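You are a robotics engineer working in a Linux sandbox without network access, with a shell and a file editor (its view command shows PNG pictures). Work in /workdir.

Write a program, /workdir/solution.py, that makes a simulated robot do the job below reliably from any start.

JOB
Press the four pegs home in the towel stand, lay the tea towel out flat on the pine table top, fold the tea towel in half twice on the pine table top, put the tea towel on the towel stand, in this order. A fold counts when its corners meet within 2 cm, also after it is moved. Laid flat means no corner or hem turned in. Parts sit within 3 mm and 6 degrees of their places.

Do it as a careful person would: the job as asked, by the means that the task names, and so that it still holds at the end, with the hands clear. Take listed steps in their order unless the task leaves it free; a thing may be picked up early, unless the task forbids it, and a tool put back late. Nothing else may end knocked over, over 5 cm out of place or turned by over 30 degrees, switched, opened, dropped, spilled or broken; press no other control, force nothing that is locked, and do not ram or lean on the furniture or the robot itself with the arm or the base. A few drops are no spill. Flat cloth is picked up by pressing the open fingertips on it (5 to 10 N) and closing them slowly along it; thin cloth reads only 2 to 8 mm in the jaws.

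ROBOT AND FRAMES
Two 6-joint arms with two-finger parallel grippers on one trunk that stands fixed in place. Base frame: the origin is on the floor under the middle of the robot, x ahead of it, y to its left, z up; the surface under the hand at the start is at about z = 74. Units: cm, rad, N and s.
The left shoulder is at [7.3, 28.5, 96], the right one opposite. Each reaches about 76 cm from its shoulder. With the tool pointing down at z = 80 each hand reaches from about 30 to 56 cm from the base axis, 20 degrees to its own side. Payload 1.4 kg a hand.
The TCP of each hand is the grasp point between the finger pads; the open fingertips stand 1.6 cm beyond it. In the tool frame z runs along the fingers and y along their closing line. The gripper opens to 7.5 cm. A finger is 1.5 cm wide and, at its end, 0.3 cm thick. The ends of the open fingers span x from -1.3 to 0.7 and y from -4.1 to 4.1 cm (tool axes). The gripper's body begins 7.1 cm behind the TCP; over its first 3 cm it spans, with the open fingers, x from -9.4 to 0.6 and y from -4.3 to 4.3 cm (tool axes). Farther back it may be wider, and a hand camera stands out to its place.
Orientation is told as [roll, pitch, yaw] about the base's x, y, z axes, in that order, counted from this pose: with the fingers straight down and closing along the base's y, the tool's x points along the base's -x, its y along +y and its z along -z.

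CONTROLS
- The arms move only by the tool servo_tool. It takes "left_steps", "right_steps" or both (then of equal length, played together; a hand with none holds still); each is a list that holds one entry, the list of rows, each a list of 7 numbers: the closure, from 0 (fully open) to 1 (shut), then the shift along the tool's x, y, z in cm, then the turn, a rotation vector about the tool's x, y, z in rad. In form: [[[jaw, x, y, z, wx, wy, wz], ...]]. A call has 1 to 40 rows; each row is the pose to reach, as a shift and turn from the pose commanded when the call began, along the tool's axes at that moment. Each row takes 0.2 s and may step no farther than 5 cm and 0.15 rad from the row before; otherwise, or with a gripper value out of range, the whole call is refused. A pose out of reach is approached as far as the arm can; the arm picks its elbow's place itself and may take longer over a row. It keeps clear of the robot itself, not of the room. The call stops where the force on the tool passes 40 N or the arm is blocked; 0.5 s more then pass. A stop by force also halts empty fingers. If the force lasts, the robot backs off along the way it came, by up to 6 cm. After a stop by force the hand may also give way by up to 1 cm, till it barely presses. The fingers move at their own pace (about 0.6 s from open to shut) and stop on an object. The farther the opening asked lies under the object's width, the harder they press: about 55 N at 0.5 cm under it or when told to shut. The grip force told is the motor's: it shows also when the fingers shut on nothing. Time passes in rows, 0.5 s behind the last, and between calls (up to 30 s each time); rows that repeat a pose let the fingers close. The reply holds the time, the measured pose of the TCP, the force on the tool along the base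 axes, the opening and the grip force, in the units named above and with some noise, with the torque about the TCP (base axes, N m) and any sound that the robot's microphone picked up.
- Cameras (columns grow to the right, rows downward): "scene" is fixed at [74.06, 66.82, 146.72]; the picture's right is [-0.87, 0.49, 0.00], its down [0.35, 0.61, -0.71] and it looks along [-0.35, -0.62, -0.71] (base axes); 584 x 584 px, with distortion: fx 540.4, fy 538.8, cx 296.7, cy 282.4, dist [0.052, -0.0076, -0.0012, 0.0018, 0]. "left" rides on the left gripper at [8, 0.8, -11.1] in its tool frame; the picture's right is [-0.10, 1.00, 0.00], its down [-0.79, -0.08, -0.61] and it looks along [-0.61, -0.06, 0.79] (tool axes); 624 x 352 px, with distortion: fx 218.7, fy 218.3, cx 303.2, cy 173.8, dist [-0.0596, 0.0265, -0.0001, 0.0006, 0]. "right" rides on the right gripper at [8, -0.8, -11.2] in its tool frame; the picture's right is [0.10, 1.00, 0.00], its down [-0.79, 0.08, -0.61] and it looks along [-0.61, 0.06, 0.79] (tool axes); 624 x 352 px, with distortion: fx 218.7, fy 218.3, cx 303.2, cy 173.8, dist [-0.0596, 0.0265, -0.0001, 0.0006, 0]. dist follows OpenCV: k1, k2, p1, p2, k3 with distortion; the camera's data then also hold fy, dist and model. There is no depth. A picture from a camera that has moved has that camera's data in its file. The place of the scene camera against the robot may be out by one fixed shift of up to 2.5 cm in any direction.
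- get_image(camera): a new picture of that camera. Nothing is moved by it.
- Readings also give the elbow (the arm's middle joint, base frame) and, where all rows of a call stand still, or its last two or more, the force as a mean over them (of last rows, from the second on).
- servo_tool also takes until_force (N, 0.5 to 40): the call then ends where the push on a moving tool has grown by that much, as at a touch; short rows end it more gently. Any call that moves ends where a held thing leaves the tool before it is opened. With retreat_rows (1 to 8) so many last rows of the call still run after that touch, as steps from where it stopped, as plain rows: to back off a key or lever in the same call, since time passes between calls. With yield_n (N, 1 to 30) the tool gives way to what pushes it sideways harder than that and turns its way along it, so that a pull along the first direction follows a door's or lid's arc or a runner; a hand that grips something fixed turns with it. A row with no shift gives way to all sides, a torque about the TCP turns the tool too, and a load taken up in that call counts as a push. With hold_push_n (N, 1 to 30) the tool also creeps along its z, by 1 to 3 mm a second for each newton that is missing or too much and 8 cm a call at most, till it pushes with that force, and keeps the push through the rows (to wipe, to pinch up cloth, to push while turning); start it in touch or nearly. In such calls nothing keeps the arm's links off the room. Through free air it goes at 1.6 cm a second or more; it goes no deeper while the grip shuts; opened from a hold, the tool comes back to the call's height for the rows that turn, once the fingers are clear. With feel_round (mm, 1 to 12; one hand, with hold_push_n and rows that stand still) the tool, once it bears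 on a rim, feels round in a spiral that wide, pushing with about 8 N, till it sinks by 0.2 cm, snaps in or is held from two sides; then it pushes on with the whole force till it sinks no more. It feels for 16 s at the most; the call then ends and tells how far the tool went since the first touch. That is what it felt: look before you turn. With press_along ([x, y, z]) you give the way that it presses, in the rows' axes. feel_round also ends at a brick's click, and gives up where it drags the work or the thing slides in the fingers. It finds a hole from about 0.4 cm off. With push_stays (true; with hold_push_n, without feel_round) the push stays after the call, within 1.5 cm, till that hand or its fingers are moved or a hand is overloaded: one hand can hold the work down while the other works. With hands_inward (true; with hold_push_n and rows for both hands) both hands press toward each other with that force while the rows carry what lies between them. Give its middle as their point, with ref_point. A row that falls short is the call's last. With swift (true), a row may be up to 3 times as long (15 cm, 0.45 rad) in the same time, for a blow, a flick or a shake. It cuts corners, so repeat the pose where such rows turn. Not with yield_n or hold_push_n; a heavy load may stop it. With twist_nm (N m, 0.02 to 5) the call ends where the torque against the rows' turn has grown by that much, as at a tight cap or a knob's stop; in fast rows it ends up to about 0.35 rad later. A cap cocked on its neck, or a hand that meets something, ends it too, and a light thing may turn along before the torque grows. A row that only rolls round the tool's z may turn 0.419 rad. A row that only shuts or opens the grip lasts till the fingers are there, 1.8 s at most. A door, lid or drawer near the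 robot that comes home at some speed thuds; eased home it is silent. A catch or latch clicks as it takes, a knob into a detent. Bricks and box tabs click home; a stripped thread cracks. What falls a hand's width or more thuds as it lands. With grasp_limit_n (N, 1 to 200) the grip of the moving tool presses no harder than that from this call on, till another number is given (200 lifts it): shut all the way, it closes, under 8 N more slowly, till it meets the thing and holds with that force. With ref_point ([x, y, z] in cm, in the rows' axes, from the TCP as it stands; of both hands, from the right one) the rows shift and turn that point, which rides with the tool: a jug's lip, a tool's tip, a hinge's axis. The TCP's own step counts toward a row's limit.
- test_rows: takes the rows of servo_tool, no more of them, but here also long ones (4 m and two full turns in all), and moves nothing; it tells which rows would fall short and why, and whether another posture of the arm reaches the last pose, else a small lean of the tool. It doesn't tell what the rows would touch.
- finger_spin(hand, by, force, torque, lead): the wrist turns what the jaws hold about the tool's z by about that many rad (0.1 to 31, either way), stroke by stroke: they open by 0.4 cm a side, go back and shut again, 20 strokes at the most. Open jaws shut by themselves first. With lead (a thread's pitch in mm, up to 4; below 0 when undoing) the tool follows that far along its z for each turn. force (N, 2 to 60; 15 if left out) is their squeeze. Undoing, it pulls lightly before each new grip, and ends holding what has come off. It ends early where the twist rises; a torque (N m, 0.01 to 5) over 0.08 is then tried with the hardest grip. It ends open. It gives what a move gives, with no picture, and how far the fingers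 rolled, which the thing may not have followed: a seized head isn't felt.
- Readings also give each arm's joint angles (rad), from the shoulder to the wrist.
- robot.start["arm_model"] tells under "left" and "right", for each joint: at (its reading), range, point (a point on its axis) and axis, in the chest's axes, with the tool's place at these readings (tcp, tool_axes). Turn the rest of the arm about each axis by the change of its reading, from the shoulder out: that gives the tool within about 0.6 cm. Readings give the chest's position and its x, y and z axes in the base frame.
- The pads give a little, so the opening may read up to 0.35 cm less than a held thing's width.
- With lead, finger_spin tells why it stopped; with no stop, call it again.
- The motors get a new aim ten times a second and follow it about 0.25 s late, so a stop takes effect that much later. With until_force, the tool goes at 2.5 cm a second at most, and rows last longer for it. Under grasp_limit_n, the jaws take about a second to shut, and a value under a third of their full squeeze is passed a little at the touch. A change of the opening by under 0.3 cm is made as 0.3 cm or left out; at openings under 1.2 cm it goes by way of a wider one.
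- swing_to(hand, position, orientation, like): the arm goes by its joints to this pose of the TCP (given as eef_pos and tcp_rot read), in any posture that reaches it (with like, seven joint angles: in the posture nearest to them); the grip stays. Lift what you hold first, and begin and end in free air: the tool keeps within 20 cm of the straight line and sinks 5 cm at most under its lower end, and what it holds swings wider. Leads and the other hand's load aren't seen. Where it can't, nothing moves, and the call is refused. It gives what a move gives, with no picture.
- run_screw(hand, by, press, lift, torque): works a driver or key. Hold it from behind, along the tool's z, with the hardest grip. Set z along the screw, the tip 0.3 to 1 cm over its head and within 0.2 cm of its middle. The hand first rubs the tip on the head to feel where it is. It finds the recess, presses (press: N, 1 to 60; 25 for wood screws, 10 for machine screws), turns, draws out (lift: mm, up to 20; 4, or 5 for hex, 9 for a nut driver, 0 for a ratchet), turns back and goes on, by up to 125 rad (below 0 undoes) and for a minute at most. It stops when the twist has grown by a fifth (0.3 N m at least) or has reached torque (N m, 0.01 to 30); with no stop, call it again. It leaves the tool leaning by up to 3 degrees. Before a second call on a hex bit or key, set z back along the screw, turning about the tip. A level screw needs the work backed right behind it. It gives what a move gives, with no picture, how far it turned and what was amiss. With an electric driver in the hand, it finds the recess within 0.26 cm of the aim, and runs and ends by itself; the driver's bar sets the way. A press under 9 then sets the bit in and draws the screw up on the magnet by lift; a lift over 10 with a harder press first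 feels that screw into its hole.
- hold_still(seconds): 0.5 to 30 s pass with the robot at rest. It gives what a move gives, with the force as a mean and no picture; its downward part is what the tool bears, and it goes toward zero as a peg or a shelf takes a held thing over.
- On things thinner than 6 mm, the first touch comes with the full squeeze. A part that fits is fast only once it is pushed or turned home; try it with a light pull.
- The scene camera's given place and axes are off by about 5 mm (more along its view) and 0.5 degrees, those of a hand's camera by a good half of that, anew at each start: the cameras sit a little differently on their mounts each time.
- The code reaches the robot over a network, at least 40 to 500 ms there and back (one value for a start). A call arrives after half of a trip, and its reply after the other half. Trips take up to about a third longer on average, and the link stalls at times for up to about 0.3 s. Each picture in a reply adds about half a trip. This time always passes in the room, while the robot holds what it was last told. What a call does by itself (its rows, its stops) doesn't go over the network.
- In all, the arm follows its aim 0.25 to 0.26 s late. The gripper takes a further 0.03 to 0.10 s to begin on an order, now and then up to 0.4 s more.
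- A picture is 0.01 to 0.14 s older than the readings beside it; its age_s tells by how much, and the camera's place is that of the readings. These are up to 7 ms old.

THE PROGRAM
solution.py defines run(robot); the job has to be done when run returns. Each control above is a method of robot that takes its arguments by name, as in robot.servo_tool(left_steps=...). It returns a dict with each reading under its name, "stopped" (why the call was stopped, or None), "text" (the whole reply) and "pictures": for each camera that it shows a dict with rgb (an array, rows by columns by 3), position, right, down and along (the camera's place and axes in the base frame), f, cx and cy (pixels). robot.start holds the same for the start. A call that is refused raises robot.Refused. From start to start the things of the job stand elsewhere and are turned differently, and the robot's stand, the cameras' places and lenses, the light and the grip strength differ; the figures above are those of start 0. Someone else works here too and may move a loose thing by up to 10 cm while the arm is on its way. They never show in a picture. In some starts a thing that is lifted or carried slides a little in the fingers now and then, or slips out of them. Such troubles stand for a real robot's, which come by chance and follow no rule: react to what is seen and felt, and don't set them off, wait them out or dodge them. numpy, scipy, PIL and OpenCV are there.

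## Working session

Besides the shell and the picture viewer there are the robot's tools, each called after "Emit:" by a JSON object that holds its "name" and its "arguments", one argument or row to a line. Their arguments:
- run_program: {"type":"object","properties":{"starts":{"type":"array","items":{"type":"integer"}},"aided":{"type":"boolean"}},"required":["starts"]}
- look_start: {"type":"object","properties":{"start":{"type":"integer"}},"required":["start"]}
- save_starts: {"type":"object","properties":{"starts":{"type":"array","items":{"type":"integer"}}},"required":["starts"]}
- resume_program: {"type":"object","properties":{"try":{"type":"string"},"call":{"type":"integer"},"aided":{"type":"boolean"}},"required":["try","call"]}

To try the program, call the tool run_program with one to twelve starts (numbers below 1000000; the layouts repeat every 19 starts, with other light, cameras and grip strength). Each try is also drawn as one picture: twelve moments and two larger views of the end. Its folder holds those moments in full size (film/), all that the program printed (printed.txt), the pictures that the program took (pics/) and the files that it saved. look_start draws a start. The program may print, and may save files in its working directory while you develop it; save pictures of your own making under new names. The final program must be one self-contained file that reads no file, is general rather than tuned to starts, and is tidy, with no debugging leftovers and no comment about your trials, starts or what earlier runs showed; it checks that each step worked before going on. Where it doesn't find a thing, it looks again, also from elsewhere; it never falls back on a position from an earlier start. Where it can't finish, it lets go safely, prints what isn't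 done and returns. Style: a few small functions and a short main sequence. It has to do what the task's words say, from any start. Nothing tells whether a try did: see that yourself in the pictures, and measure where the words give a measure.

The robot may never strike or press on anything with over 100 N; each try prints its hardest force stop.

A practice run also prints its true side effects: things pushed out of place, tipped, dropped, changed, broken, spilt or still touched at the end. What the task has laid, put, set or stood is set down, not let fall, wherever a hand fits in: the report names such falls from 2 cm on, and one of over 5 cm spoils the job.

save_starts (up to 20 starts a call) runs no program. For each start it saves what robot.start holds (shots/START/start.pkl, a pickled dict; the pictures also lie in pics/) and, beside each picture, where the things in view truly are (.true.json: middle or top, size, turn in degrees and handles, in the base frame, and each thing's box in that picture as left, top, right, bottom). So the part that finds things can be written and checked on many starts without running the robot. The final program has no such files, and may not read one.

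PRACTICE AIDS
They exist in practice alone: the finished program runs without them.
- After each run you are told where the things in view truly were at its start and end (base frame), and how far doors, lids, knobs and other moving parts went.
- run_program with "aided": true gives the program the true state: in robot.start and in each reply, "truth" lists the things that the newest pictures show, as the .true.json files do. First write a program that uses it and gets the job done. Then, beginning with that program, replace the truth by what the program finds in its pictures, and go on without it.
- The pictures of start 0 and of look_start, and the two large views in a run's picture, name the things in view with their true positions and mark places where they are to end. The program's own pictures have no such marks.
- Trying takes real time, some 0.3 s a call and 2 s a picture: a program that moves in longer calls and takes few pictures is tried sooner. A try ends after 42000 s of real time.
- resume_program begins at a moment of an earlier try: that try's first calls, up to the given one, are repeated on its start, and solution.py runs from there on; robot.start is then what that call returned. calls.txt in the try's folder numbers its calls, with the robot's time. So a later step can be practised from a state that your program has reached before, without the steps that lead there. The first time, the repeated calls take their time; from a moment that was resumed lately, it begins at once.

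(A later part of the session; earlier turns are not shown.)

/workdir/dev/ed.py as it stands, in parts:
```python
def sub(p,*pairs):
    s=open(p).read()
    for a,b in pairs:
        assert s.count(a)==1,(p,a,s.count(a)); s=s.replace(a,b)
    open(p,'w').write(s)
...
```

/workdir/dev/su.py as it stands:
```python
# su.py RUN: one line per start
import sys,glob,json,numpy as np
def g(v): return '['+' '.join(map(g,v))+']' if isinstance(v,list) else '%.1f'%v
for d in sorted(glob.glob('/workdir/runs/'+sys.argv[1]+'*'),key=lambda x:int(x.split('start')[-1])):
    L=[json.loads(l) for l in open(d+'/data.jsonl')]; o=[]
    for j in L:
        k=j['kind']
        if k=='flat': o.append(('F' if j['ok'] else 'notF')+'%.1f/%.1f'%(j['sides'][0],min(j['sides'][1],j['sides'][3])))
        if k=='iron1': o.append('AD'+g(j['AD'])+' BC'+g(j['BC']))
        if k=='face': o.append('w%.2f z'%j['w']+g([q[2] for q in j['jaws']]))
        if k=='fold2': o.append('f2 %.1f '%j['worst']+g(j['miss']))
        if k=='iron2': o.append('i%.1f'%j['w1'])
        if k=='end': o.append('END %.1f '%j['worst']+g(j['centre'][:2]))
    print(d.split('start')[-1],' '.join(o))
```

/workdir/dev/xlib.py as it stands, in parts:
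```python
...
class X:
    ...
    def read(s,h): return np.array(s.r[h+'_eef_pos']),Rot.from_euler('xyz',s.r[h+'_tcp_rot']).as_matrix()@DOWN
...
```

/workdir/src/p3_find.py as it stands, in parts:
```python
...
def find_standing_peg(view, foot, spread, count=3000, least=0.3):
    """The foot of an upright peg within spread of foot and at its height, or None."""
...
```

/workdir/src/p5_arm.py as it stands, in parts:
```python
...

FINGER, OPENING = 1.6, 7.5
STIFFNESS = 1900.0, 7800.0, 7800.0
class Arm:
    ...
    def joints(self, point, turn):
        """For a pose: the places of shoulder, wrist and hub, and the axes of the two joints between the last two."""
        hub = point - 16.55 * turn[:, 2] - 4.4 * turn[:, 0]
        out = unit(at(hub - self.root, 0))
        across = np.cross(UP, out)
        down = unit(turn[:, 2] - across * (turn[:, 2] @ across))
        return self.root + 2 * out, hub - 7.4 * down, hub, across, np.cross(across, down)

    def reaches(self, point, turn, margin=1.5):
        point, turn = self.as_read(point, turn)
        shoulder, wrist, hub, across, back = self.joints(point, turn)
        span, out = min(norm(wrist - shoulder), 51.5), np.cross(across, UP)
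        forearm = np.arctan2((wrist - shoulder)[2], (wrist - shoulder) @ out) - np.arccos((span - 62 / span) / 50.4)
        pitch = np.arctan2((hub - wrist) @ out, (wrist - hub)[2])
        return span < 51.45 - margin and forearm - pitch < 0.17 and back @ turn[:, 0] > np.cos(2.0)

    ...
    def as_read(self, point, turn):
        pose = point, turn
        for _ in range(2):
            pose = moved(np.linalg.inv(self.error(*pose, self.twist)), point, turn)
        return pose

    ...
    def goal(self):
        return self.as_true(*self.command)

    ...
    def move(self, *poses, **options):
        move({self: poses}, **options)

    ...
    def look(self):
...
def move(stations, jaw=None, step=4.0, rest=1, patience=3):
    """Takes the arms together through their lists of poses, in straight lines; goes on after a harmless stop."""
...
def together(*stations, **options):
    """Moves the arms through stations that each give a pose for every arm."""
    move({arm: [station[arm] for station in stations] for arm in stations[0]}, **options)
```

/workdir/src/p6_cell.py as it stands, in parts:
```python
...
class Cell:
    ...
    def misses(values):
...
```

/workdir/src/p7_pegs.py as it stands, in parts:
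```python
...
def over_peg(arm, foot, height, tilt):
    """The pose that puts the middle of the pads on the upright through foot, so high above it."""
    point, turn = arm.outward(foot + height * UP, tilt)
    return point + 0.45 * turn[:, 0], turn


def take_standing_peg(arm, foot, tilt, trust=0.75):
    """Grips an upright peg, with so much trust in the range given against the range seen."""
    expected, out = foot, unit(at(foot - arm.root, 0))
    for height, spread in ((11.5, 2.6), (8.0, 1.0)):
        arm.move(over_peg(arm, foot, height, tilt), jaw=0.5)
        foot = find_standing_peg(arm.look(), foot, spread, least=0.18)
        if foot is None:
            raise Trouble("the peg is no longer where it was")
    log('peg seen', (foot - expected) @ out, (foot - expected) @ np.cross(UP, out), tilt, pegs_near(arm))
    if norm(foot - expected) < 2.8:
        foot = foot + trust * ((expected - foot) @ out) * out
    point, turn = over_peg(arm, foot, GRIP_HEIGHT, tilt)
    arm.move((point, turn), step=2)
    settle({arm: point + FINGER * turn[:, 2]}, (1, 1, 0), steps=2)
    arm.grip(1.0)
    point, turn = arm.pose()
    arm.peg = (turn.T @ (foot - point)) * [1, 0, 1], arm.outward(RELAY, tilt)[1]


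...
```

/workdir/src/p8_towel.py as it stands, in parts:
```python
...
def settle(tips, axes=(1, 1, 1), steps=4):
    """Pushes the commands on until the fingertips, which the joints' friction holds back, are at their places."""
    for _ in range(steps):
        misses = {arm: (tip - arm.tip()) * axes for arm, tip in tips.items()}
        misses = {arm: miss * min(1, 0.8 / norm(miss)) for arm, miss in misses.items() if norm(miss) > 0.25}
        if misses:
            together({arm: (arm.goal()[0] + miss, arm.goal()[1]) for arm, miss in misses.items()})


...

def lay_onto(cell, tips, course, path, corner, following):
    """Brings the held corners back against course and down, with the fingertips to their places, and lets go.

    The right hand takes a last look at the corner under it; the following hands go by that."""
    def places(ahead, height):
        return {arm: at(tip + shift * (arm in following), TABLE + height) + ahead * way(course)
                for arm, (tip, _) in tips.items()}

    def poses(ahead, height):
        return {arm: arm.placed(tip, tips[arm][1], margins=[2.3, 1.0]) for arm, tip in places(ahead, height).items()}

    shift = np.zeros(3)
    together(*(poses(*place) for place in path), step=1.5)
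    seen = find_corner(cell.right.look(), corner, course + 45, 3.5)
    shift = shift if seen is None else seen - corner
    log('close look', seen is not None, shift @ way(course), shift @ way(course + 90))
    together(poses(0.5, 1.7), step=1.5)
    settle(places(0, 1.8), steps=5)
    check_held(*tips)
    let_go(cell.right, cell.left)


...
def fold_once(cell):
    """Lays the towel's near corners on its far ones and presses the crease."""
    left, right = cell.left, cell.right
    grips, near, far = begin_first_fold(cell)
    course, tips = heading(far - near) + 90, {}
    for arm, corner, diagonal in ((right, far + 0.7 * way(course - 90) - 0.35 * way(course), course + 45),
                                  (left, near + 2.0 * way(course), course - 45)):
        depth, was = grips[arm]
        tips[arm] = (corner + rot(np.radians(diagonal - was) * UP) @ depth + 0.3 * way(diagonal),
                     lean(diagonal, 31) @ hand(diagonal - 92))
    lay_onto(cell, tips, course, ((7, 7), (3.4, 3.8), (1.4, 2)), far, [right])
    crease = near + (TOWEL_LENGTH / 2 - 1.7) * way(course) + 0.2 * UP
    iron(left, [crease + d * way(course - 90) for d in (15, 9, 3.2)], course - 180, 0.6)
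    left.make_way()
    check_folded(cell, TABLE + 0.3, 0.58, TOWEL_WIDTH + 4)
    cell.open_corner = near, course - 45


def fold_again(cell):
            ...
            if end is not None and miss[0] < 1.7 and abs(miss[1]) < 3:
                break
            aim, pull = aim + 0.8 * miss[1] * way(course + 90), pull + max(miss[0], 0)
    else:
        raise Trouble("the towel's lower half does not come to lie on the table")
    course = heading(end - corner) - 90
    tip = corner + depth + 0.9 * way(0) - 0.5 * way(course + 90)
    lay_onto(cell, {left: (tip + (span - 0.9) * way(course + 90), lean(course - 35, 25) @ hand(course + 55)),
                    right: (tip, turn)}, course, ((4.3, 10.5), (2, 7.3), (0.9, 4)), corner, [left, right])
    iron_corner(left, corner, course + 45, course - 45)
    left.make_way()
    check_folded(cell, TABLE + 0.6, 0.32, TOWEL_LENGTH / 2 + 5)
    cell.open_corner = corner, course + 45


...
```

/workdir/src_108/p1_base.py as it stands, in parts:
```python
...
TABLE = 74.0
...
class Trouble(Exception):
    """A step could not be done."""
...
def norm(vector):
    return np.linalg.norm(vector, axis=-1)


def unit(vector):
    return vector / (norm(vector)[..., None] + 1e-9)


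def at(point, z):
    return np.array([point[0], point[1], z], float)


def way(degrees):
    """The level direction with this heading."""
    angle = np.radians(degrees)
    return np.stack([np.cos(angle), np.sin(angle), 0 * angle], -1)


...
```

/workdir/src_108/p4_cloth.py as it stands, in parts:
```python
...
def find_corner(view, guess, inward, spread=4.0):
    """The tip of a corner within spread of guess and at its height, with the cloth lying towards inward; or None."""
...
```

```bash
cd /workdir; cp -r src src_114; python3 - <<'E'
exec(open('dev/ed.py').read())
sub('src/p7_pegs.py',
("""    expected, out = foot, unit(at(foot - arm.root, 0))
    for height, spread in ((11.5, 2.6), (8.0, 1.0)):
        arm.move(over_peg(arm, foot, height, tilt), jaw=0.5)
        foot = find_standing_peg(arm.look(), foot, spread, least=0.18)
        if foot is None:
            raise Trouble("the peg is no longer where it was")
""","""    feet, out = [foot], unit(at(foot - arm.root, 0))
    for height, spread in ((11.5, 2.6), (8.0, 1.0)):
        arm.move(over_peg(arm, feet[-1], height, tilt), jaw=0.5)
        feet.append(find_standing_peg(arm.look(), feet[-1], spread, least=0.18))
        if feet[-1] is None:
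            raise Trouble("the peg is no longer where it was")
    expected, median = feet[0], np.median(feet, axis=0)
    foot = feet[-1] if norm(feet[-1] - median) < 0.6 else median
"""))
sub('src/p5_arm.py',
("""    def reaches(self, point, turn, margin=1.5):
        point, turn = self.as_read(point, turn)
        shoulder, wrist, hub, across, back = self.joints(point, turn)
""","""    def spare_reach(self, point, turn):
        shoulder, wrist = self.joints(*self.as_read(point, turn))[:2]
        return FULL_STRETCH - norm(wrist - shoulder)

    def reaches(self, point, turn, margin=1.5):
        point, turn = self.as_read(point, turn)
        shoulder, wrist, hub, across, back = self.joints(point, turn)
"""),
("span < 51.45 - margin","span < FULL_STRETCH - margin"),
("FINGER, OPENING = 1.6, 7.5","FINGER, OPENING, FULL_STRETCH = 1.6, 7.5, 51.45"))
sub('src/p8_towel.py',
("""        misses = {arm: miss * min(1, 0.8 / norm(miss)) for arm, miss in misses.items() if norm(miss) > 0.25}
        if misses:
            together({arm: (arm.goal()[0] + miss, arm.goal()[1]) for arm, miss in misses.items()})
""","""        poses = {arm: (arm.goal()[0] + miss * min(1, 0.8 / norm(miss)), arm.goal()[1])
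                 for arm, miss in misses.items() if norm(miss) > 0.25}
        poses = {arm: pose for arm, pose in poses.items() if arm.spare_reach(*pose) > 0.4}
        if poses:
            together(poses)
"""),
('''def lay_onto(cell, tips, course, path, corner, following):
    """Brings the held corners back against course and down, with the fingertips to their places, and lets go.

    The right hand takes a last look at the corner under it; the following hands go by that."""
    def places(ahead, height):
        return {arm: at(tip + shift * (arm in following), TABLE + height) + ahead * way(course)
                for arm, (tip, _) in tips.items()}
''','''def lay_onto(cell, tips, course, path, corner=None):
    """Brings the held corners back against course and down, with the fingertips to their places, and lets go.

    If the corner under the right hand is given, both hands go by a last look at it."""
    def places(ahead, height):
        return {arm: at(tip + shift, TABLE + height) + ahead * way(course) for arm, (tip, _) in tips.items()}
'''),
("""    seen = find_corner(cell.right.look(), corner, course + 45, 3.5)
""","""    seen = None if corner is None else find_corner(cell.right.look(), corner, course + 45, 3.5)
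"""),
("near + 2.0 * way(course)","near + 2.8 * way(course)"),
("((7, 7), (3.4, 3.8), (1.4, 2)), far, [right])","((7, 7), (3.4, 3.8), (1.4, 2)))"),
("(0.9, 4)), corner, [left, right])","(0.9, 4)), corner)"))
E
dev/c.sh
```

```text
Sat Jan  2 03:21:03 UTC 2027
```

Emit:
{"name": "run_program", "arguments": {
  "starts": [144,145,146,147,148,149,150,151,152,153,154,155],
  "aided": true
}}

```text
start 144: the program ran to its end; ended at 992 s after 600 calls; force stops 0; side effects: none; picture: runs/119_start144/film.png
truly, at the start (base frame, cm): towel stand middle [51.5, 37.4, 74.8], turned -100.0 degrees; pine peg middle [36.8, -21.0, 77.4], turned -94.0 degrees; pine peg middle [36.5, -26.2, 77.4], turned -94.0 degrees; pine peg middle [36.1, -31.3, 77.4], turned -94.0 degrees; pine peg middle [35.8, -36.5, 77.4], turned -94.0 degrees; tea towel middle [58.4, -30.0, 75.2], its own corners [[44.1, -16.1, 74.1], [46.0, -40.4, 74.1], [71.2, -42.7, 74.1], [70.9, -19.5, 74.1]], 48% lying open; pine table top top [69.5, 40.0, 74.0], turned -90.0 degrees; towel stand top [51.5, 37.4, 75.7], turned -100.0 degrees; peg tray middle [36.3, -28.7, 74.6], turned -94.0 degrees
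truly, at the end (base frame, cm): towel stand middle [51.5, 37.4, 74.8], turned -100.0 degrees; pine peg middle [61.2, 23.2, 77.5], turned -33.0 degrees; pine peg middle [65.7, 47.2, 77.5], turned -1.0 degrees; pine peg middle [41.7, 51.6, 77.5], turned 22.0 degrees; pine peg middle [37.2, 27.6, 77.5], turned 6.0 degrees; tea towel middle [53.4, 37.6, 76.4], its own corners [[41.7, 36.3, 76.4], [41.7, 36.4, 75.8], [40.3, 35.8, 75.8], [41.2, 36.5, 76.3]], 28% lying open; pine table top top [69.5, 40.0, 74.0], turned -90.0 degrees; towel stand top [51.5, 37.4, 75.7], turned -100.0 degrees; peg tray middle [36.3, -28.7, 74.6], turned -94.0 degrees
real s 1942

start 145: the program ran to its end; ended at 1005 s after 671 calls; force stops 0; side effects: none; picture: runs/119_start145/film.png
truly, at the start (base frame, cm): towel stand middle [51.6, 34.6, 74.8], turned -71.0 degrees; pine peg middle [36.3, -24.1, 77.4], turned -87.0 degrees; pine peg middle [36.5, -29.3, 77.4], turned -87.0 degrees; pine peg middle [36.7, -34.5, 77.4], turned -87.0 degrees; pine peg middle [37.0, -39.7, 77.4], turned -87.0 degrees; tea towel middle [58.4, -30.1, 75.2], its own corners [[44.1, -16.2, 74.1], [46.0, -40.5, 74.1], [71.2, -42.8, 74.1], [70.9, -19.5, 74.1]], 48% lying open; pine table top top [69.5, 40.0, 74.0], turned -90.0 degrees; towel stand top [51.6, 34.6, 75.7], turned -71.0 degrees; peg tray middle [36.6, -31.9, 74.6], turned -87.0 degrees
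truly, at the end (base frame, cm): towel stand middle [51.4, 34.6, 74.8], turned -72.0 degrees; pine peg middle [59.2, 50.0, 77.5], turned 3.0 degrees; pine peg middle [36.0, 42.4, 77.5], turned 5.0 degrees; pine peg middle [66.9, 26.8, 77.5], turned 3.0 degrees; pine peg middle [43.7, 19.2, 77.5], turned -1.0 degrees; tea towel middle [52.3, 34.9, 76.5], its own corners [[41.4, 29.5, 76.3], [41.5, 30.2, 75.8], [41.3, 30.1, 76.0], [41.4, 30.7, 76.1]], 26% lying open; pine table top top [69.5, 40.0, 74.0], turned -90.0 degrees; towel stand top [51.4, 34.6, 75.7], turned -72.0 degrees; peg tray middle [36.6, -31.9, 74.6], turned -87.0 degrees
real s 1953

start 146: the program ran to its end; ended at 914 s after 622 calls; force stops 0; side effects: none; picture: runs/119_start146/film.png
truly, at the start (base frame, cm): towel stand middle [51.1, 26.8, 74.8], turned -111.0 degrees; pine peg middle [37.1, -19.8, 77.4], turned -92.0 degrees; pine peg middle [36.9, -25.0, 77.4], turned -92.0 degrees; pine peg middle [36.7, -30.2, 77.4], turned -92.0 degrees; pine peg middle [36.5, -35.4, 77.4], turned -92.0 degrees; tea towel middle [58.4, -30.1, 75.2], its own corners [[44.1, -16.2, 74.1], [46.0, -40.5, 74.1], [71.2, -42.8, 74.1], [70.9, -19.5, 74.1]], 48% lying open; pine table top top [69.5, 40.0, 74.0], turned -90.0 degrees; towel stand top [51.1, 26.8, 75.7], turned -111.0 degrees; peg tray middle [36.8, -27.6, 74.6], turned -92.0 degrees
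truly, at the end (base frame, cm): towel stand middle [50.9, 26.8, 74.8], turned -111.0 degrees; pine peg middle [35.1, 19.9, 77.5], turned -39.0 degrees; pine peg middle [44.0, 42.6, 77.5], turned -2.0 degrees; pine peg middle [66.7, 33.7, 77.5], turned -8.0 degrees; pine peg middle [57.8, 11.0, 77.5], turned -13.0 degrees; tea towel middle [51.0, 25.6, 76.4], its own corners [[39.8, 27.5, 76.2], [39.7, 27.9, 75.8], [39.6, 27.8, 76.0], [40.0, 28.5, 76.1]], 26% lying open; pine table top top [69.5, 40.0, 74.0], turned -90.0 degrees; towel stand top [50.9, 26.8, 75.7], turned -111.0 degrees; peg tray middle [36.8, -27.6, 74.6], turned -92.0 degrees
real s 1848

start 147: the program ran to its end; ended at 1147 s after 655 calls; force stops 0; side effects: none; picture: runs/119_start147/film.png
truly, at the start (base frame, cm): towel stand middle [52.2, 27.8, 74.8], turned -106.0 degrees; pine peg middle [36.8, -23.6, 77.4], turned -91.0 degrees; pine peg middle [36.7, -28.8, 77.4], turned -91.0 degrees; pine peg middle [36.6, -34.0, 77.4], turned -91.0 degrees; pine peg middle [36.5, -39.2, 77.4], turned -91.0 degrees; tea towel middle [58.4, -30.1, 75.2], its own corners [[44.1, -16.2, 74.1], [46.0, -40.5, 74.1], [71.2, -42.8, 74.1], [70.9, -19.5, 74.1]], 48% lying open; pine table top top [69.5, 40.0, 74.0], turned -90.0 degrees; towel stand top [52.2, 27.8, 75.7], turned -106.0 degrees; peg tray middle [36.6, -31.4, 74.6], turned -91.0 degrees
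truly, at the end (base frame, cm): towel stand middle [52.1, 27.8, 74.8], turned -106.0 degrees; pine peg middle [67.2, 36.1, 77.5], turned -12.0 degrees; pine peg middle [43.7, 42.9, 77.5], turned 4.0 degrees; pine peg middle [60.5, 12.7, 77.5], turned -9.0 degrees; pine peg middle [37.0, 19.4, 77.5], turned -8.0 degrees; tea towel middle [53.7, 28.1, 76.4], its own corners [[42.5, 28.1, 76.4], [42.1, 29.7, 75.8], [40.6, 28.9, 75.8], [41.4, 27.8, 76.0]], 27% lying open; pine table top top [69.5, 40.0, 74.0], turned -90.0 degrees; towel stand top [52.1, 27.8, 75.7], turned -106.0 degrees; peg tray middle [36.6, -31.4, 74.6], turned -91.0 degrees
real s 2220

start 148: the program ran to its end; ended at 897 s after 650 calls; force stops 0; side effects: none; picture: runs/119_start148/film.png
truly, at the start (base frame, cm): towel stand middle [51.7, 41.1, 74.8], turned -104.0 degrees; pine peg middle [36.8, -19.1, 77.4], turned -89.0 degrees; pine peg middle [36.9, -24.3, 77.4], turned -89.0 degrees; pine peg middle [36.9, -29.5, 77.4], turned -89.0 degrees; pine peg middle [37.0, -34.7, 77.4], turned -89.0 degrees; tea towel middle [58.4, -30.1, 75.2], its own corners [[44.1, -16.2, 74.1], [46.0, -40.5, 74.1], [71.2, -42.8, 74.1], [70.9, -19.5, 74.1]], 48% lying open; pine table top top [69.5, 40.0, 74.0], turned -90.0 degrees; towel stand top [51.7, 41.1, 75.7], turned -104.0 degrees; peg tray middle [36.9, -26.9, 74.6], turned -89.0 degrees
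truly, at the end (base frame, cm): towel stand middle [51.7, 41.1, 74.8], turned -104.0 degrees; pine peg middle [42.9, 56.0, 77.5], turned 14.0 degrees; pine peg middle [66.5, 50.0, 77.5], turned 3.0 degrees; pine peg middle [60.6, 26.3, 77.5], turned -14.0 degrees; pine peg middle [36.9, 32.3, 77.5], turned 6.0 degrees; tea towel middle [54.0, 40.9, 76.5], its own corners [[42.4, 37.2, 76.3], [42.0, 39.1, 75.8], [41.4, 38.0, 75.9], [42.7, 38.1, 76.2]], 26% lying open; pine table top top [69.5, 40.0, 74.0], turned -90.0 degrees; towel stand top [51.7, 41.1, 75.7], turned -104.0 degrees; peg tray middle [36.9, -26.9, 74.6], turned -89.0 degrees
real s 1809

start 149: the program ran to its end; ended at 990 s after 606 calls; force stops 0; side effects: none; picture: runs/119_start149/film.png
truly, at the start (base frame, cm): towel stand middle [49.5, 39.2, 74.8], turned -81.0 degrees; pine peg middle [36.6, -23.7, 77.4], turned -91.0 degrees; pine peg middle [36.5, -28.9, 77.4], turned -91.0 degrees; pine peg middle [36.4, -34.1, 77.4], turned -91.0 degrees; pine peg middle [36.3, -39.3, 77.4], turned -91.0 degrees; tea towel middle [58.4, -30.1, 75.2], its own corners [[44.1, -16.2, 74.1], [46.0, -40.5, 74.1], [71.2, -42.8, 74.1], [70.9, -19.5, 74.1]], 48% lying open; pine table top top [69.5, 40.0, 74.0], turned -90.0 degrees; towel stand top [49.5, 39.2, 75.7], turned -81.0 degrees; peg tray middle [36.4, -31.5, 74.6], turned -91.0 degrees
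truly, at the end (base frame, cm): towel stand middle [49.5, 39.1, 74.8], turned -81.0 degrees; pine peg middle [59.7, 53.0, 77.5], turned 4.0 degrees; pine peg middle [35.6, 49.3, 77.5], turned 22.0 degrees; pine peg middle [63.4, 28.8, 77.5], turned -1.0 degrees; pine peg middle [39.2, 25.2, 77.5], turned 1.0 degrees; tea towel middle [50.9, 39.6, 76.3], its own corners [[39.2, 35.9, 76.2], [39.1, 35.2, 75.8], [39.0, 35.8, 75.9], [39.5, 37.0, 76.1]], 27% lying open; pine table top top [69.5, 40.0, 74.0], turned -90.0 degrees; towel stand top [49.5, 39.1, 75.7], turned -81.0 degrees; peg tray middle [36.4, -31.5, 74.6], turned -91.0 degrees
real s 1903

start 150: the program ran to its end; ended at 853 s after 612 calls; force stops 0; side effects: none; picture: runs/119_start150/film.png
truly, at the start (base frame, cm): towel stand middle [49.2, 34.2, 74.8], turned -74.0 degrees; pine peg middle [37.0, -23.4, 77.4], turned -89.0 degrees; pine peg middle [37.1, -28.6, 77.4], turned -89.0 degrees; pine peg middle [37.1, -33.8, 77.4], turned -89.0 degrees; pine peg middle [37.2, -39.0, 77.4], turned -89.0 degrees; tea towel middle [58.4, -30.1, 75.2], its own corners [[44.1, -16.2, 74.1], [46.0, -40.5, 74.1], [71.2, -42.8, 74.1], [70.9, -19.5, 74.1]], 48% lying open; pine table top top [69.5, 40.0, 74.0], turned -90.0 degrees; towel stand top [49.2, 34.2, 75.7], turned -74.0 degrees; peg tray middle [37.1, -31.2, 74.6], turned -89.0 degrees
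truly, at the end (base frame, cm): towel stand middle [48.9, 34.1, 74.8], turned -74.0 degrees; pine peg middle [57.4, 49.2, 77.5], turned 0.0 degrees; pine peg middle [33.8, 42.6, 77.5], turned 12.0 degrees; pine peg middle [64.0, 25.7, 77.5], turned 5.0 degrees; pine peg middle [40.4, 19.1, 77.5], turned -11.0 degrees; tea towel middle [48.8, 33.1, 76.4], its own corners [[37.7, 28.5, 76.3], [38.5, 27.8, 75.8], [37.8, 28.1, 75.9], [37.7, 28.6, 76.1]], 27% lying open; pine table top top [69.5, 40.0, 74.0], turned -90.0 degrees; towel stand top [48.9, 34.1, 75.7], turned -74.0 degrees; peg tray middle [37.1, -31.2, 74.6], turned -89.0 degrees
real s 1702

start 151: the program ran to its end; ended at 848 s after 601 calls; force stops 0; side effects: none; picture: runs/119_start151/film.png
truly, at the start (base frame, cm): towel stand middle [51.1, 36.0, 74.8], turned -68.0 degrees; pine peg middle [37.5, -20.9, 77.4], turned -89.0 degrees; pine peg middle [37.6, -26.1, 77.4], turned -89.0 degrees; pine peg middle [37.7, -31.3, 77.4], turned -89.0 degrees; pine peg middle [37.8, -36.5, 77.4], turned -89.0 degrees; tea towel middle [58.4, -30.1, 75.2], its own corners [[44.1, -16.2, 74.1], [46.0, -40.5, 74.1], [71.2, -42.8, 74.1], [70.9, -19.5, 74.1]], 48% lying open; pine table top top [69.5, 40.0, 74.0], turned -90.0 degrees; towel stand top [51.1, 36.0, 75.7], turned -68.0 degrees; peg tray middle [37.7, -28.7, 74.6], turned -89.0 degrees
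truly, at the end (base frame, cm): towel stand middle [51.0, 35.9, 74.8], turned -68.0 degrees; pine peg middle [66.9, 29.2, 77.5], turned -21.0 degrees; pine peg middle [57.7, 51.8, 77.5], turned 6.0 degrees; pine peg middle [35.1, 42.5, 77.5], turned 19.0 degrees; pine peg middle [44.3, 20.0, 77.5], turned -6.0 degrees; tea towel middle [51.7, 36.7, 76.3], its own corners [[41.6, 30.0, 76.2], [41.1, 30.1, 75.8], [40.9, 30.4, 75.9], [41.6, 30.4, 76.1]], 27% lying open; pine table top top [69.5, 40.0, 74.0], turned -90.0 degrees; towel stand top [51.0, 35.9, 75.7], turned -68.0 degrees; peg tray middle [37.7, -28.7, 74.6], turned -89.0 degrees
real s 1773

start 152: the program ran to its end; ended at 864 s after 639 calls; force stops 0; side effects: none; picture: runs/119_start152/film.png
truly, at the start (base frame, cm): towel stand middle [47.8, 27.0, 74.8], turned -93.0 degrees; pine peg middle [35.9, -19.9, 77.4], turned -88.0 degrees; pine peg middle [36.2, -25.0, 77.4], turned -88.0 degrees; pine peg middle [36.4, -30.2, 77.4], turned -88.0 degrees; pine peg middle [36.6, -35.4, 77.4], turned -88.0 degrees; tea towel middle [58.4, -30.1, 75.2], its own corners [[44.1, -16.2, 74.1], [46.0, -40.5, 74.1], [71.2, -42.8, 74.1], [70.9, -19.5, 74.1]], 48% lying open; pine table top top [69.5, 40.0, 74.0], turned -90.0 degrees; towel stand top [47.8, 27.0, 75.7], turned -93.0 degrees; peg tray middle [36.3, -27.6, 74.6], turned -88.0 degrees
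truly, at the end (base frame, cm): towel stand middle [47.8, 27.1, 74.8], turned -93.0 degrees; pine peg middle [59.3, 14.1, 77.5], turned -34.0 degrees; pine peg middle [60.7, 38.5, 77.5], turned -5.0 degrees; pine peg middle [36.4, 40.0, 77.5], turned 13.0 degrees; pine peg middle [34.9, 15.6, 77.5], turned -20.0 degrees; tea towel middle [49.2, 27.0, 76.3], its own corners [[37.4, 26.7, 76.3], [37.6, 27.4, 75.8], [36.3, 26.3, 75.8], [36.5, 27.0, 76.1]], 28% lying open; pine table top top [69.5, 40.0, 74.0], turned -90.0 degrees; towel stand top [47.8, 27.1, 75.7], turned -93.0 degrees; peg tray middle [36.3, -27.6, 74.6], turned -88.0 degrees
real s 1847

start 153: the program ran to its end; ended at 607 s after 465 calls; force stops 0; side effects: none; picture: runs/119_start153/film.png
truly, at the start (base frame, cm): towel stand middle [51.6, 34.0, 74.8], turned -111.0 degrees; pine peg middle [37.6, -23.8, 77.4], turned -94.0 degrees; pine peg middle [37.2, -29.0, 77.4], turned -94.0 degrees; pine peg middle [36.9, -34.2, 77.4], turned -94.0 degrees; pine peg middle [36.5, -39.4, 77.4], turned -94.0 degrees; tea towel middle [58.4, -30.1, 75.2], its own corners [[44.1, -16.2, 74.1], [46.0, -40.5, 74.1], [71.2, -42.8, 74.1], [70.9, -19.5, 74.1]], 48% lying open; pine table top top [69.5, 40.0, 74.0], turned -90.0 degrees; towel stand top [51.6, 34.0, 75.7], turned -111.0 degrees; peg tray middle [37.1, -31.6, 74.6], turned -94.0 degrees
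truly, at the end (base frame, cm): towel stand middle [51.4, 34.0, 74.8], turned -111.0 degrees; pine peg middle [67.1, 41.1, 77.5], turned -11.0 degrees; pine peg middle [44.2, 49.7, 77.5], turned 13.0 degrees; pine peg middle [35.6, 26.8, 77.5], turned -9.0 degrees; pine peg middle [58.5, 18.2, 77.5], turned -3.0 degrees; tea towel middle [54.2, -22.6, 75.6], its own corners [[52.8, -17.3, 75.0], [46.0, -16.8, 75.5], [48.3, -26.5, 74.1], [63.0, -25.7, 74.5]], 20% lying open; pine table top top [69.5, 40.0, 74.0], turned -90.0 degrees; towel stand top [51.4, 34.0, 75.7], turned -111.0 degrees; peg tray middle [37.0, -31.6, 74.6], turned -93.0 degrees
Stopped because the towel does not come to lie flat. Not done: lay the towel out flat; fold it in half; fold it in half again; put it on the stand.
real s 1105

start 154: the program ran to its end; ended at 921 s after 666 calls; force stops 0; side effects: none; picture: runs/119_start154/film.png
truly, at the start (base frame, cm): towel stand middle [49.7, 41.4, 74.8], turned -82.0 degrees; pine peg middle [37.3, -19.6, 77.4], turned -95.0 degrees; pine peg middle [36.9, -24.8, 77.4], turned -95.0 degrees; pine peg middle [36.5, -30.0, 77.4], turned -95.0 degrees; pine peg middle [36.0, -35.2, 77.4], turned -95.0 degrees; tea towel middle [58.4, -30.1, 75.2], its own corners [[44.1, -16.2, 74.1], [46.0, -40.5, 74.1], [71.2, -42.8, 74.1], [70.9, -19.5, 74.1]], 48% lying open; pine table top top [69.5, 40.0, 74.0], turned -90.0 degrees; towel stand top [49.7, 41.4, 75.7], turned -82.0 degrees; peg tray middle [36.7, -27.4, 74.6], turned -95.0 degrees
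truly, at the end (base frame, cm): towel stand middle [49.6, 41.4, 74.8], turned -82.0 degrees; pine peg middle [63.4, 30.9, 77.5], turned -31.0 degrees; pine peg middle [60.1, 55.1, 77.5], turned 5.0 degrees; pine peg middle [35.9, 51.9, 77.5], turned 21.0 degrees; pine peg middle [39.2, 27.7, 77.5], turned -7.0 degrees; tea towel middle [54.2, 41.1, 76.8], its own corners [[40.3, 39.1, 76.1], [62.3, 37.1, 75.8], [40.5, 38.2, 75.8], [40.5, 37.7, 76.0]], 28% lying open; pine table top top [69.5, 40.0, 74.0], turned -90.0 degrees; towel stand top [49.6, 41.4, 75.7], turned -82.0 degrees; peg tray middle [36.7, -27.4, 74.6], turned -94.0 degrees
real s 1885

start 155: the program ran to its end; ended at 931 s after 652 calls; force stops 0; side effects: none; picture: runs/119_start155/film.png
truly, at the start (base frame, cm): towel stand middle [51.1, 34.1, 74.8], turned -65.0 degrees; pine peg middle [35.9, -23.4, 77.4], turned -89.0 degrees; pine peg middle [36.0, -28.6, 77.4], turned -89.0 degrees; pine peg middle [36.1, -33.8, 77.4], turned -89.0 degrees; pine peg middle [36.2, -39.0, 77.4], turned -89.0 degrees; tea towel middle [58.4, -30.1, 75.2], its own corners [[44.1, -16.2, 74.1], [46.0, -40.5, 74.1], [71.2, -42.8, 74.1], [70.9, -19.5, 74.1]], 48% lying open; pine table top top [69.5, 40.0, 74.0], turned -90.0 degrees; towel stand top [51.1, 34.1, 75.7], turned -65.0 degrees; peg tray middle [36.0, -31.2, 74.6], turned -89.0 degrees
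truly, at the end (base frame, cm): towel stand middle [51.1, 34.1, 74.8], turned -65.0 degrees; pine peg middle [34.9, 40.1, 77.5], turned 2.0 degrees; pine peg middle [57.1, 50.3, 77.5], turned 9.0 degrees; pine peg middle [67.3, 28.1, 77.5], turned 8.0 degrees; pine peg middle [45.0, 17.9, 77.5], turned -5.0 degrees; tea towel middle [53.3, 34.2, 76.5], its own corners [[42.7, 28.5, 76.2], [43.2, 28.8, 75.8], [42.5, 28.5, 76.0], [42.3, 28.9, 76.1]], 26% lying open; pine table top top [69.5, 40.0, 74.0], turned -90.0 degrees; towel stand top [51.1, 34.1, 75.7], turned -65.0 degrees; peg tray middle [36.0, -31.2, 74.6], turned -89.0 degrees
real s 1824
```

```bash
cd /workdir; python3 dev/su.py 119; python3 dev/ad.py 119; grep -E 'RETRY|GAVE|!!.*(Stop|stop|reach)|REGRIP' runs/119*/log.txt | cut -c10-200
```

```text
144 w0.16 z[-2.4] w0.16 z[-1.1] F33.3/39.2 w0.16 z[-1.4] w0.16 z[-1.8] AD[1.2 0.3 0.0] BC[1.2 0.7 0.7] w0.25 z[-2.4 -1.9] f2 1.6 [[0.1 0.4 0.6] [0.4 0.7 0.0] [-0.4 -0.7 0.0] [-0.2 0.4 0.4]] i1.6 w0.39 z[-2.2 -0.7 -2.6 -2.1] i1.6 END 1.6 [1.5 -0.1]
145 w0.18 z[-2.0] w0.18 z[-0.7] F33.5/39.4 w0.18 z[-1.4] w0.18 z[-1.0] AD[0.0 -0.3 0.2] BC[1.0 -0.0 0.4] w0.26 z[-2.0 -1.6] f2 1.0 [[0.3 -0.4 0.3] [0.1 0.0 -0.1] [-0.1 -0.0 0.1] [-0.0 0.5 0.3]] i1.0 w0.39 z[-2.3 -1.3 -1.7 -1.7] i1.2 END 1.2 [0.7 0.6]
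146 w0.14 z[-1.4] w0.17 z[-1.6] F33.5/39.1 w0.17 z[-1.7] w0.17 z[-1.7] AD[0.1 -0.8 0.2] BC[0.7 0.2 0.3] w0.24 z[-1.8 -2.2] f2 0.8 [[0.5 0.2 0.3] [-0.1 0.1 -0.1] [0.1 -0.1 0.1] [-0.2 0.7 0.2]] i0.9 w0.42 z[-2.6 -1.9 -2.5 -2.7] i1.0 END 1.0 [0.1 -1.2]
147 w0.14 z[-1.6] w0.16 z[-0.2] F33.7/39.2 w0.16 z[-1.0] w0.18 z[-1.1] AD[1.4 0.1 0.2] BC[1.5 1.0 0.4] w0.25 z[-2.2 -2.1] f2 2.9 [[0.3 -0.4 0.5] [0.5 1.4 0.1] [-0.5 -1.4 -0.1] [0.1 -1.4 0.3]] i2.8 w0.32 z[-1.3 1.6 -1.7 -1.7] i2.2 w0.36 z[-1.7 -0.5 -2.2 -2.3] i2.1 END 2.1 [1.0 0.4]
148 w0.15 z[-1.8] w0.15 z[-1.2] F33.3/39.5 w0.18 z[-2.1] w0.18 z[-1.8] AD[0.3 -0.3 0.2] BC[0.6 0.1 0.3] w0.24 z[-2.4 -2.2] f2 1.8 [[0.9 -0.6 1.1] [0.2 0.5 -0.1] [-0.2 -0.5 0.1] [0.8 -0.0 0.9]] i1.9 w0.36 z[-2.1 -1.0 -2.1 -1.5] i2.0 END 2.0 [2.0 -0.3]
149 w0.20 z[-2.2] w0.17 z[-1.1] F33.3/39.3 w0.17 z[-1.7] w0.20 z[-1.4] AD[0.5 0.2 0.5] BC[0.5 0.6 0.4] w0.26 z[-2.4 -1.8] f2 1.4 [[-0.1 0.5 0.3] [0.2 -0.1 -0.1] [-0.2 0.1 0.1] [-0.2 1.2 0.2]] i1.4 w0.40 z[-2.3 -1.5 -1.9 -1.7] i1.9 END 1.9 [0.9 0.8]
150 w0.18 z[-1.7] w0.15 z[-1.6] F33.2/39.2 w0.15 z[-0.9] w0.18 z[-1.6] AD[0.8 0.2 0.1] BC[1.2 0.6 1.1] w0.27 z[-2.5 -2.2] f2 1.2 [[-0.5 0.7 0.4] [0.3 -0.1 -0.1] [-0.3 0.1 0.1] [-0.5 0.5 0.2]] i1.3 w0.42 z[-3.3 -1.8 -2.9 -3.1] i1.2 END 1.2 [0.2 -0.9]
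151 w0.20 z[-2.3] w0.18 z[-0.8] F33.5/39.6 w0.18 z[-1.6] w0.20 z[-1.0] AD[0.2 -0.2 0.3] BC[0.4 0.4 0.4] w0.24 z[-2.4 -2.0] f2 0.8 [[0.5 -0.2 0.5] [0.2 -0.1 -0.1] [-0.2 0.1 0.1] [0.5 0.3 0.2]] i0.8 w0.42 z[-2.0 -1.4 -1.9 -1.6] i0.9 END 0.9 [0.9 0.7]
152 w0.20 z[-2.3] w0.17 z[-1.7] F33.2/39.5 w0.17 z[-1.6] w0.20 z[-1.6] AD[0.9 -0.6 0.2] BC[1.5 0.3 0.4] w0.24 z[-1.5 -1.9] f2 1.8 [[0.5 0.3 0.5] [0.0 0.9 0.0] [-0.0 -0.9 0.0] [-0.1 -0.1 0.3]] i1.8 w0.37 z[-1.7 -0.7 -2.0 -2.0] i1.7 END 1.7 [1.4 -0.3]
153 w0.16 z[-1.5] w0.16 z[-0.0]
154 w0.16 z[-1.8] w0.00 z[0.8] w0.18 z[-0.7] F33.5/39.3 w0.18 z[-1.4] w0.17 z[-1.6] AD[1.2 0.5 0.3] BC[0.8 1.3 1.0] w0.25 z[-2.4 -1.8] f2 2.6 [[-1.6 0.9 0.3] [0.9 0.2 0.0] [-0.9 -0.2 0.0] [-0.7 -0.0 0.2]] i2.8 w0.33 z[-2.0 1.9 -1.3 -1.8] AD[1.0 1.0 0.1] BC[11.6 -18.5 0.0] END 22.1 [4.6 -0.2]
155 w0.20 z[-2.2] w0.16 z[-1.1] F33.3/39.6 w0.16 z[-1.6] w0.20 z[-1.7] AD[0.9 0.3 0.1] BC[0.8 0.4 0.3] w0.25 z[-2.3 -1.9] f2 0.8 [[-0.2 0.3 0.4] [0.3 0.2 -0.1] [-0.3 -0.2 0.1] [-0.4 0.1 0.2]] i0.8 w0.40 z[-2.0 -0.7 -1.7 -2.0] i0.9 END 0.9 [2.0 0.1]
D-A (fold2 along, left): after fold1 | before scoop | in jaws(-z,x) | at release | after | ironed | stack jaws | end      C-B: fold1 | f2 | ironed | end    AD-BC: f2 | ironed | end
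144  0.3 -1.2 | -0.1 -1.2 |  0.4 -1.2 |  0.4 -1.2 | -0.2  0.0 | -0.2  0.0 |  0.0  0.2 | -0.5 -0.3   #  0.7 -1.2 | -0.7 -1.5 | -0.8 -1.4 | -0.3 -1.5   # -0.0  0.4 | -0.1  0.4 |  0.0  0.5 |
145 -0.3 -0.0 | -0.1  0.4 |  0.4  0.6 |  0.5  0.7 | -0.3  0.9 | -0.2  1.0 | -0.0  1.1 | -0.5  1.1   # -0.0 -1.0 | -0.1 -0.0 |  0.0  0.0 | -0.1 -0.2   #  0.1  0.0 |  0.1  0.1 |  0.0 -0.0 |
146 -0.8 -0.1 | -0.8  0.3 | -0.4  0.4 | -0.6  0.5 | -0.7  0.4 | -0.8  0.5 | -0.5  0.7 | -0.8  0.6   #  0.2 -0.7 |  0.1 -0.2 |  0.2 -0.3 |  0.0 -0.1   #  0.1  0.5 |  0.1  0.4 | -0.0  0.3 |
147  0.1 -1.4 | -0.1 -1.0 |  0.2 -1.0 |  0.2 -1.0 | -0.2 -1.0 | -0.1 -1.1 | -0.2 -0.9 | -0.3 -1.1   #  1.0 -1.5 | -0.9 -2.7 | -0.8 -2.7 | -0.0 -1.7   #  0.2 -0.9 |  0.1 -0.9 |  1.5 -0.1 |
148 -0.3 -0.3 | -0.3  0.4 |  0.2  0.6 |  0.3  0.6 | -0.1  0.5 | -0.1  0.5 |  0.3  0.7 | -0.6  0.7   #  0.1 -0.6 | -0.4 -1.1 | -0.3 -1.2 |  0.6 -1.1   #  0.8 -0.3 |  0.6 -0.4 |  1.2  0.3 |
149  0.2 -0.5 |  0.1  0.1 |  0.5  0.1 |  0.6  0.2 | -0.1  0.8 | -0.1  0.8 |  0.1  1.0 | -0.4  1.1   #  0.6 -0.5 | -0.4  0.2 | -0.4  0.2 | -0.4  0.4   # -0.1  0.8 | -0.0  0.9 | -0.3  0.9 |
150  0.2 -0.8 | -0.1 -0.7 |  0.3 -0.5 |  0.3 -0.5 | -0.1 -0.1 | -0.1 -0.1 |  0.1  0.2 | -0.0  0.1   #  0.6 -1.2 | -0.7  0.2 | -0.6  0.2 | -0.7 -0.1   # -0.5  0.6 | -0.6  0.7 | -0.7  0.3 |
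151 -0.2 -0.2 | -0.2  0.2 |  0.4  0.4 |  0.3  0.4 |  0.0  0.5 | -0.1  0.5 |  0.1  0.5 | -0.2  0.4   #  0.4 -0.4 | -0.3  0.1 | -0.3  0.1 | -0.3  0.2   #  0.5  0.1 |  0.5  0.0 |  0.6  0.2 |
152 -0.6 -0.9 | -0.8 -0.7 | -0.4 -0.5 | -0.4 -0.5 | -0.6 -0.4 | -0.6 -0.5 | -0.3 -0.1 | -0.8 -0.5   #  0.3 -1.5 | -0.0 -1.8 | -0.0 -1.7 | -0.0 -1.7   #  0.2  0.1 |  0.1  0.1 |  0.0  0.0 |
154  0.5 -1.2 |  0.2 -1.3 |  0.5 -1.3 |  0.5 -1.2 |  0.9 -0.9 |  0.9 -1.0 |  1.0 -1.1 |  1.0 -1.0   #  1.3 -0.8 | -1.8 -0.3 | -1.8 -0.2 | -18.0 -12.3   # -1.2  0.4 | -1.3  0.5 | -9.2 -6.1 |
155  0.3 -0.9 | -0.1 -0.7 |  0.4 -0.7 |  0.4 -0.6 | -0.2 -0.2 | -0.3 -0.1 | -0.1  0.1 | -0.5  0.2   #  0.4 -0.8 | -0.6 -0.5 | -0.5 -0.5 | -0.6 -0.5   # -0.3  0.2 | -0.4  0.3 | -0.4 -0.1 |
start145/log.txt: 197.3 c130 p33 RETRY the peg did not go into its hole
start147/log.txt:1013.7 c581 p148 RETRY left behind [2.15, 2.36, 0.0]
start150/log.txt: 705.5 c511 p128   !! servo_tool None stopped in row 4 (left hand): the held thing left the tool; the commanded pose is now the measured one
start153/log.txt: 437.9 c348 p88   !! servo_tool None stopped in row 18 (left hand): the held thing left the tool; the commanded pose is now the measured one
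start153/log.txt: 440.5 c349 p88 RETRY flat the towel slipped out of the fingers
start153/log.txt: 444.2 c350 p88   !! right hand out of reach, approached as far as the arm can row 15 (row 15: the arm would meet the other arm; short by 1.8 cm and 0.0 rad)
start153/log.txt: 448.8 c351 p88   !! right hand out of reach, approached as far as the arm can row 20 (row 20: joint 4 at its end (1 is at the shoulder); short by 2.0 cm and 0.0 rad)
start153/log.txt: 449.6 c352 p88   !! right hand out of reach, approached as far as the arm can row 1 (row 1: joint 4 at its end (1 is at the shoulder); short by 0.9 cm and 0.0 rad)
start153/log.txt: 450.4 c353 p88   !! right hand out of reach, approached as far as the arm can row 1 (row 1: joint 4 at its end (1 is at the shoulder); short by 0.8 cm and 0.017 rad)
start153/log.txt: 513.0 c397 p98 RETRY flat a corner of the towel is not to be seen
start153/log.txt: 544.7 c416 p102   !! right hand out of reach, approached as far as the arm can row 3 (row 3: the arm would meet the other arm; short by 2.2 cm and 0.052 rad)
start153/log.txt: 545.7 c417 p102   !! right hand out of reach, approached as far as the arm can row 1 (row 1: the arm would meet the other arm; short by 1.5 cm and 0.035 rad)
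start153/log.txt: 546.5 c418 p102   !! right hand out of reach, approached as far as the arm can row 1 (row 1: the arm would meet the other arm; short by 1.5 cm and 0.035 rad)
start153/log.txt: 547.3 c419 p102   !! right hand out of reach, approached as far as the arm can row 1 (row 1: the arm would meet the other arm; short by 1.5 cm and 0.035 rad)
start153/log.txt: 547.3 c419 p102 RETRY flat right hand out of reach, approached as far as the arm can: row 1 (row 1: the arm would meet the other arm; short by 1.5 cm and 0.035 rad)
start153/log.txt: 552.7 c423 p102   !! left hand out of reach, approached as far as the arm can row 4 (row 4: the arm would meet the other arm; short by 1.1 cm and 0.0 rad)
start153/log.txt: 553.5 c424 p102   !! left hand out of reach, approached as far as the arm can row 1 (row 1: the arm would meet the other arm; short by 1.5 cm and 0.0 rad)
start153/log.txt: 554.3 c425 p102   !! left hand out of reach, approached as far as the arm can row 1 (row 1: the arm would meet the other arm; short by 1.6 cm and 0.0 rad)
start153/log.txt: 555.1 c426 p102   !! left hand out of reach, approached as far as the arm can row 1 (row 1: the arm would meet the other arm; short by 1.6 cm and 0.0 rad)
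start153/log.txt: 556.1 c427 p102   !! right hand out of reach, approached as far as the arm can row 2 (row 2: the arm would meet the other arm; short by 1.9 cm and 0.07 rad)
start153/log.txt: 556.9 c428 p102   !! right hand out of reach, approached as far as the arm can row 1 (row 1: the arm would meet the other arm; short by 3.0 cm and 0.105 rad)
start153/log.txt: 557.8 c429 p102   !! right hand out of reach, approached as far as the arm can row 1 (row 1: the arm would meet the other arm; short by 3.0 cm and 0.105 rad)
start153/log.txt: 558.5 c430 p102   !! right hand out of reach, approached as far as the arm can row 1 (row 1: the arm would meet the other arm; short by 2.8 cm and 0.105 rad)
start153/log.txt: 580.3 c442 p105   !! right hand out of reach, approached as far as the arm can row 3 (row 3: the arm would meet the other arm; short by 2.6 cm and 0.052 rad)
start153/log.txt: 581.2 c443 p105   !! right hand out of reach, approached as far as the arm can row 1 (row 1: the arm would meet the other arm; short by 2.4 cm and 0.087 rad)
start153/log.txt: 582.0 c444 p105   !! right hand out of reach, approached as far as the arm can row 1 (row 1: the arm would meet the other arm; short by 2.2 cm and 0.052 rad)
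start153/log.txt: 582.8 c445 p105   !! right hand out of reach, approached as far as the arm can row 1 (row 1: the arm would meet the other arm; short by 2.1 cm and 0.052 rad)
start153/log.txt: 582.8 c445 p105 RETRY flat right hand out of reach, approached as far as the arm can: row 1 (row 1: the arm would meet the other arm; short by 2.1 cm and 0.052 rad)
start153/log.txt: 588.2 c449 p105   !! left hand out of reach, approached as far as the arm can row 4 (row 4: the arm would meet the other arm; short by 0.8 cm and 0.0 rad)
start153/log.txt: 589.0 c450 p105   !! left hand out of reach, approached as far as the arm can row 1 (row 1: the arm would meet the other arm; short by 1.4 cm and 0.0 rad)
start153/log.txt: 589.8 c451 p105   !! left hand out of reach, approached as far as the arm can row 1 (row 1: the arm would meet the other arm; short by 1.6 cm and 0.0 rad)
start153/log.txt: 590.6 c452 p105   !! left hand out of reach, approached as far as the arm can row 1 (row 1: the arm would meet the other arm; short by 1.5 cm and 0.0 rad)
start153/log.txt: 591.6 c453 p105   !! right hand out of reach, approached as far as the arm can row 2 (row 2: the arm would meet the other arm; short by 2.3 cm and 0.07 rad)
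start153/log.txt: 592.4 c454 p105   !! right hand out of reach, approached as far as the arm can row 1 (row 1: the arm would meet the other arm; short by 3.3 cm and 0.105 rad)
start153/log.txt: 593.2 c455 p105   !! right hand out of reach, approached as far as the arm can row 1 (row 1: the arm would meet the other arm; short by 3.3 cm and 0.105 rad)
start153/log.txt: 594.0 c456 p105   !! right hand out of reach, approached as far as the arm can row 1 (row 1: the arm would meet the other arm; short by 3.3 cm and 0.105 rad)
start153/log.txt: 598.4 c458 p105 GAVE UP the towel does not come to lie flat
start154/log.txt: 456.1 c337 p86 RETRY scoop 0.0
start155/log.txt: 263.3 c185 p46 RETRY the peg did not go into its hole
```

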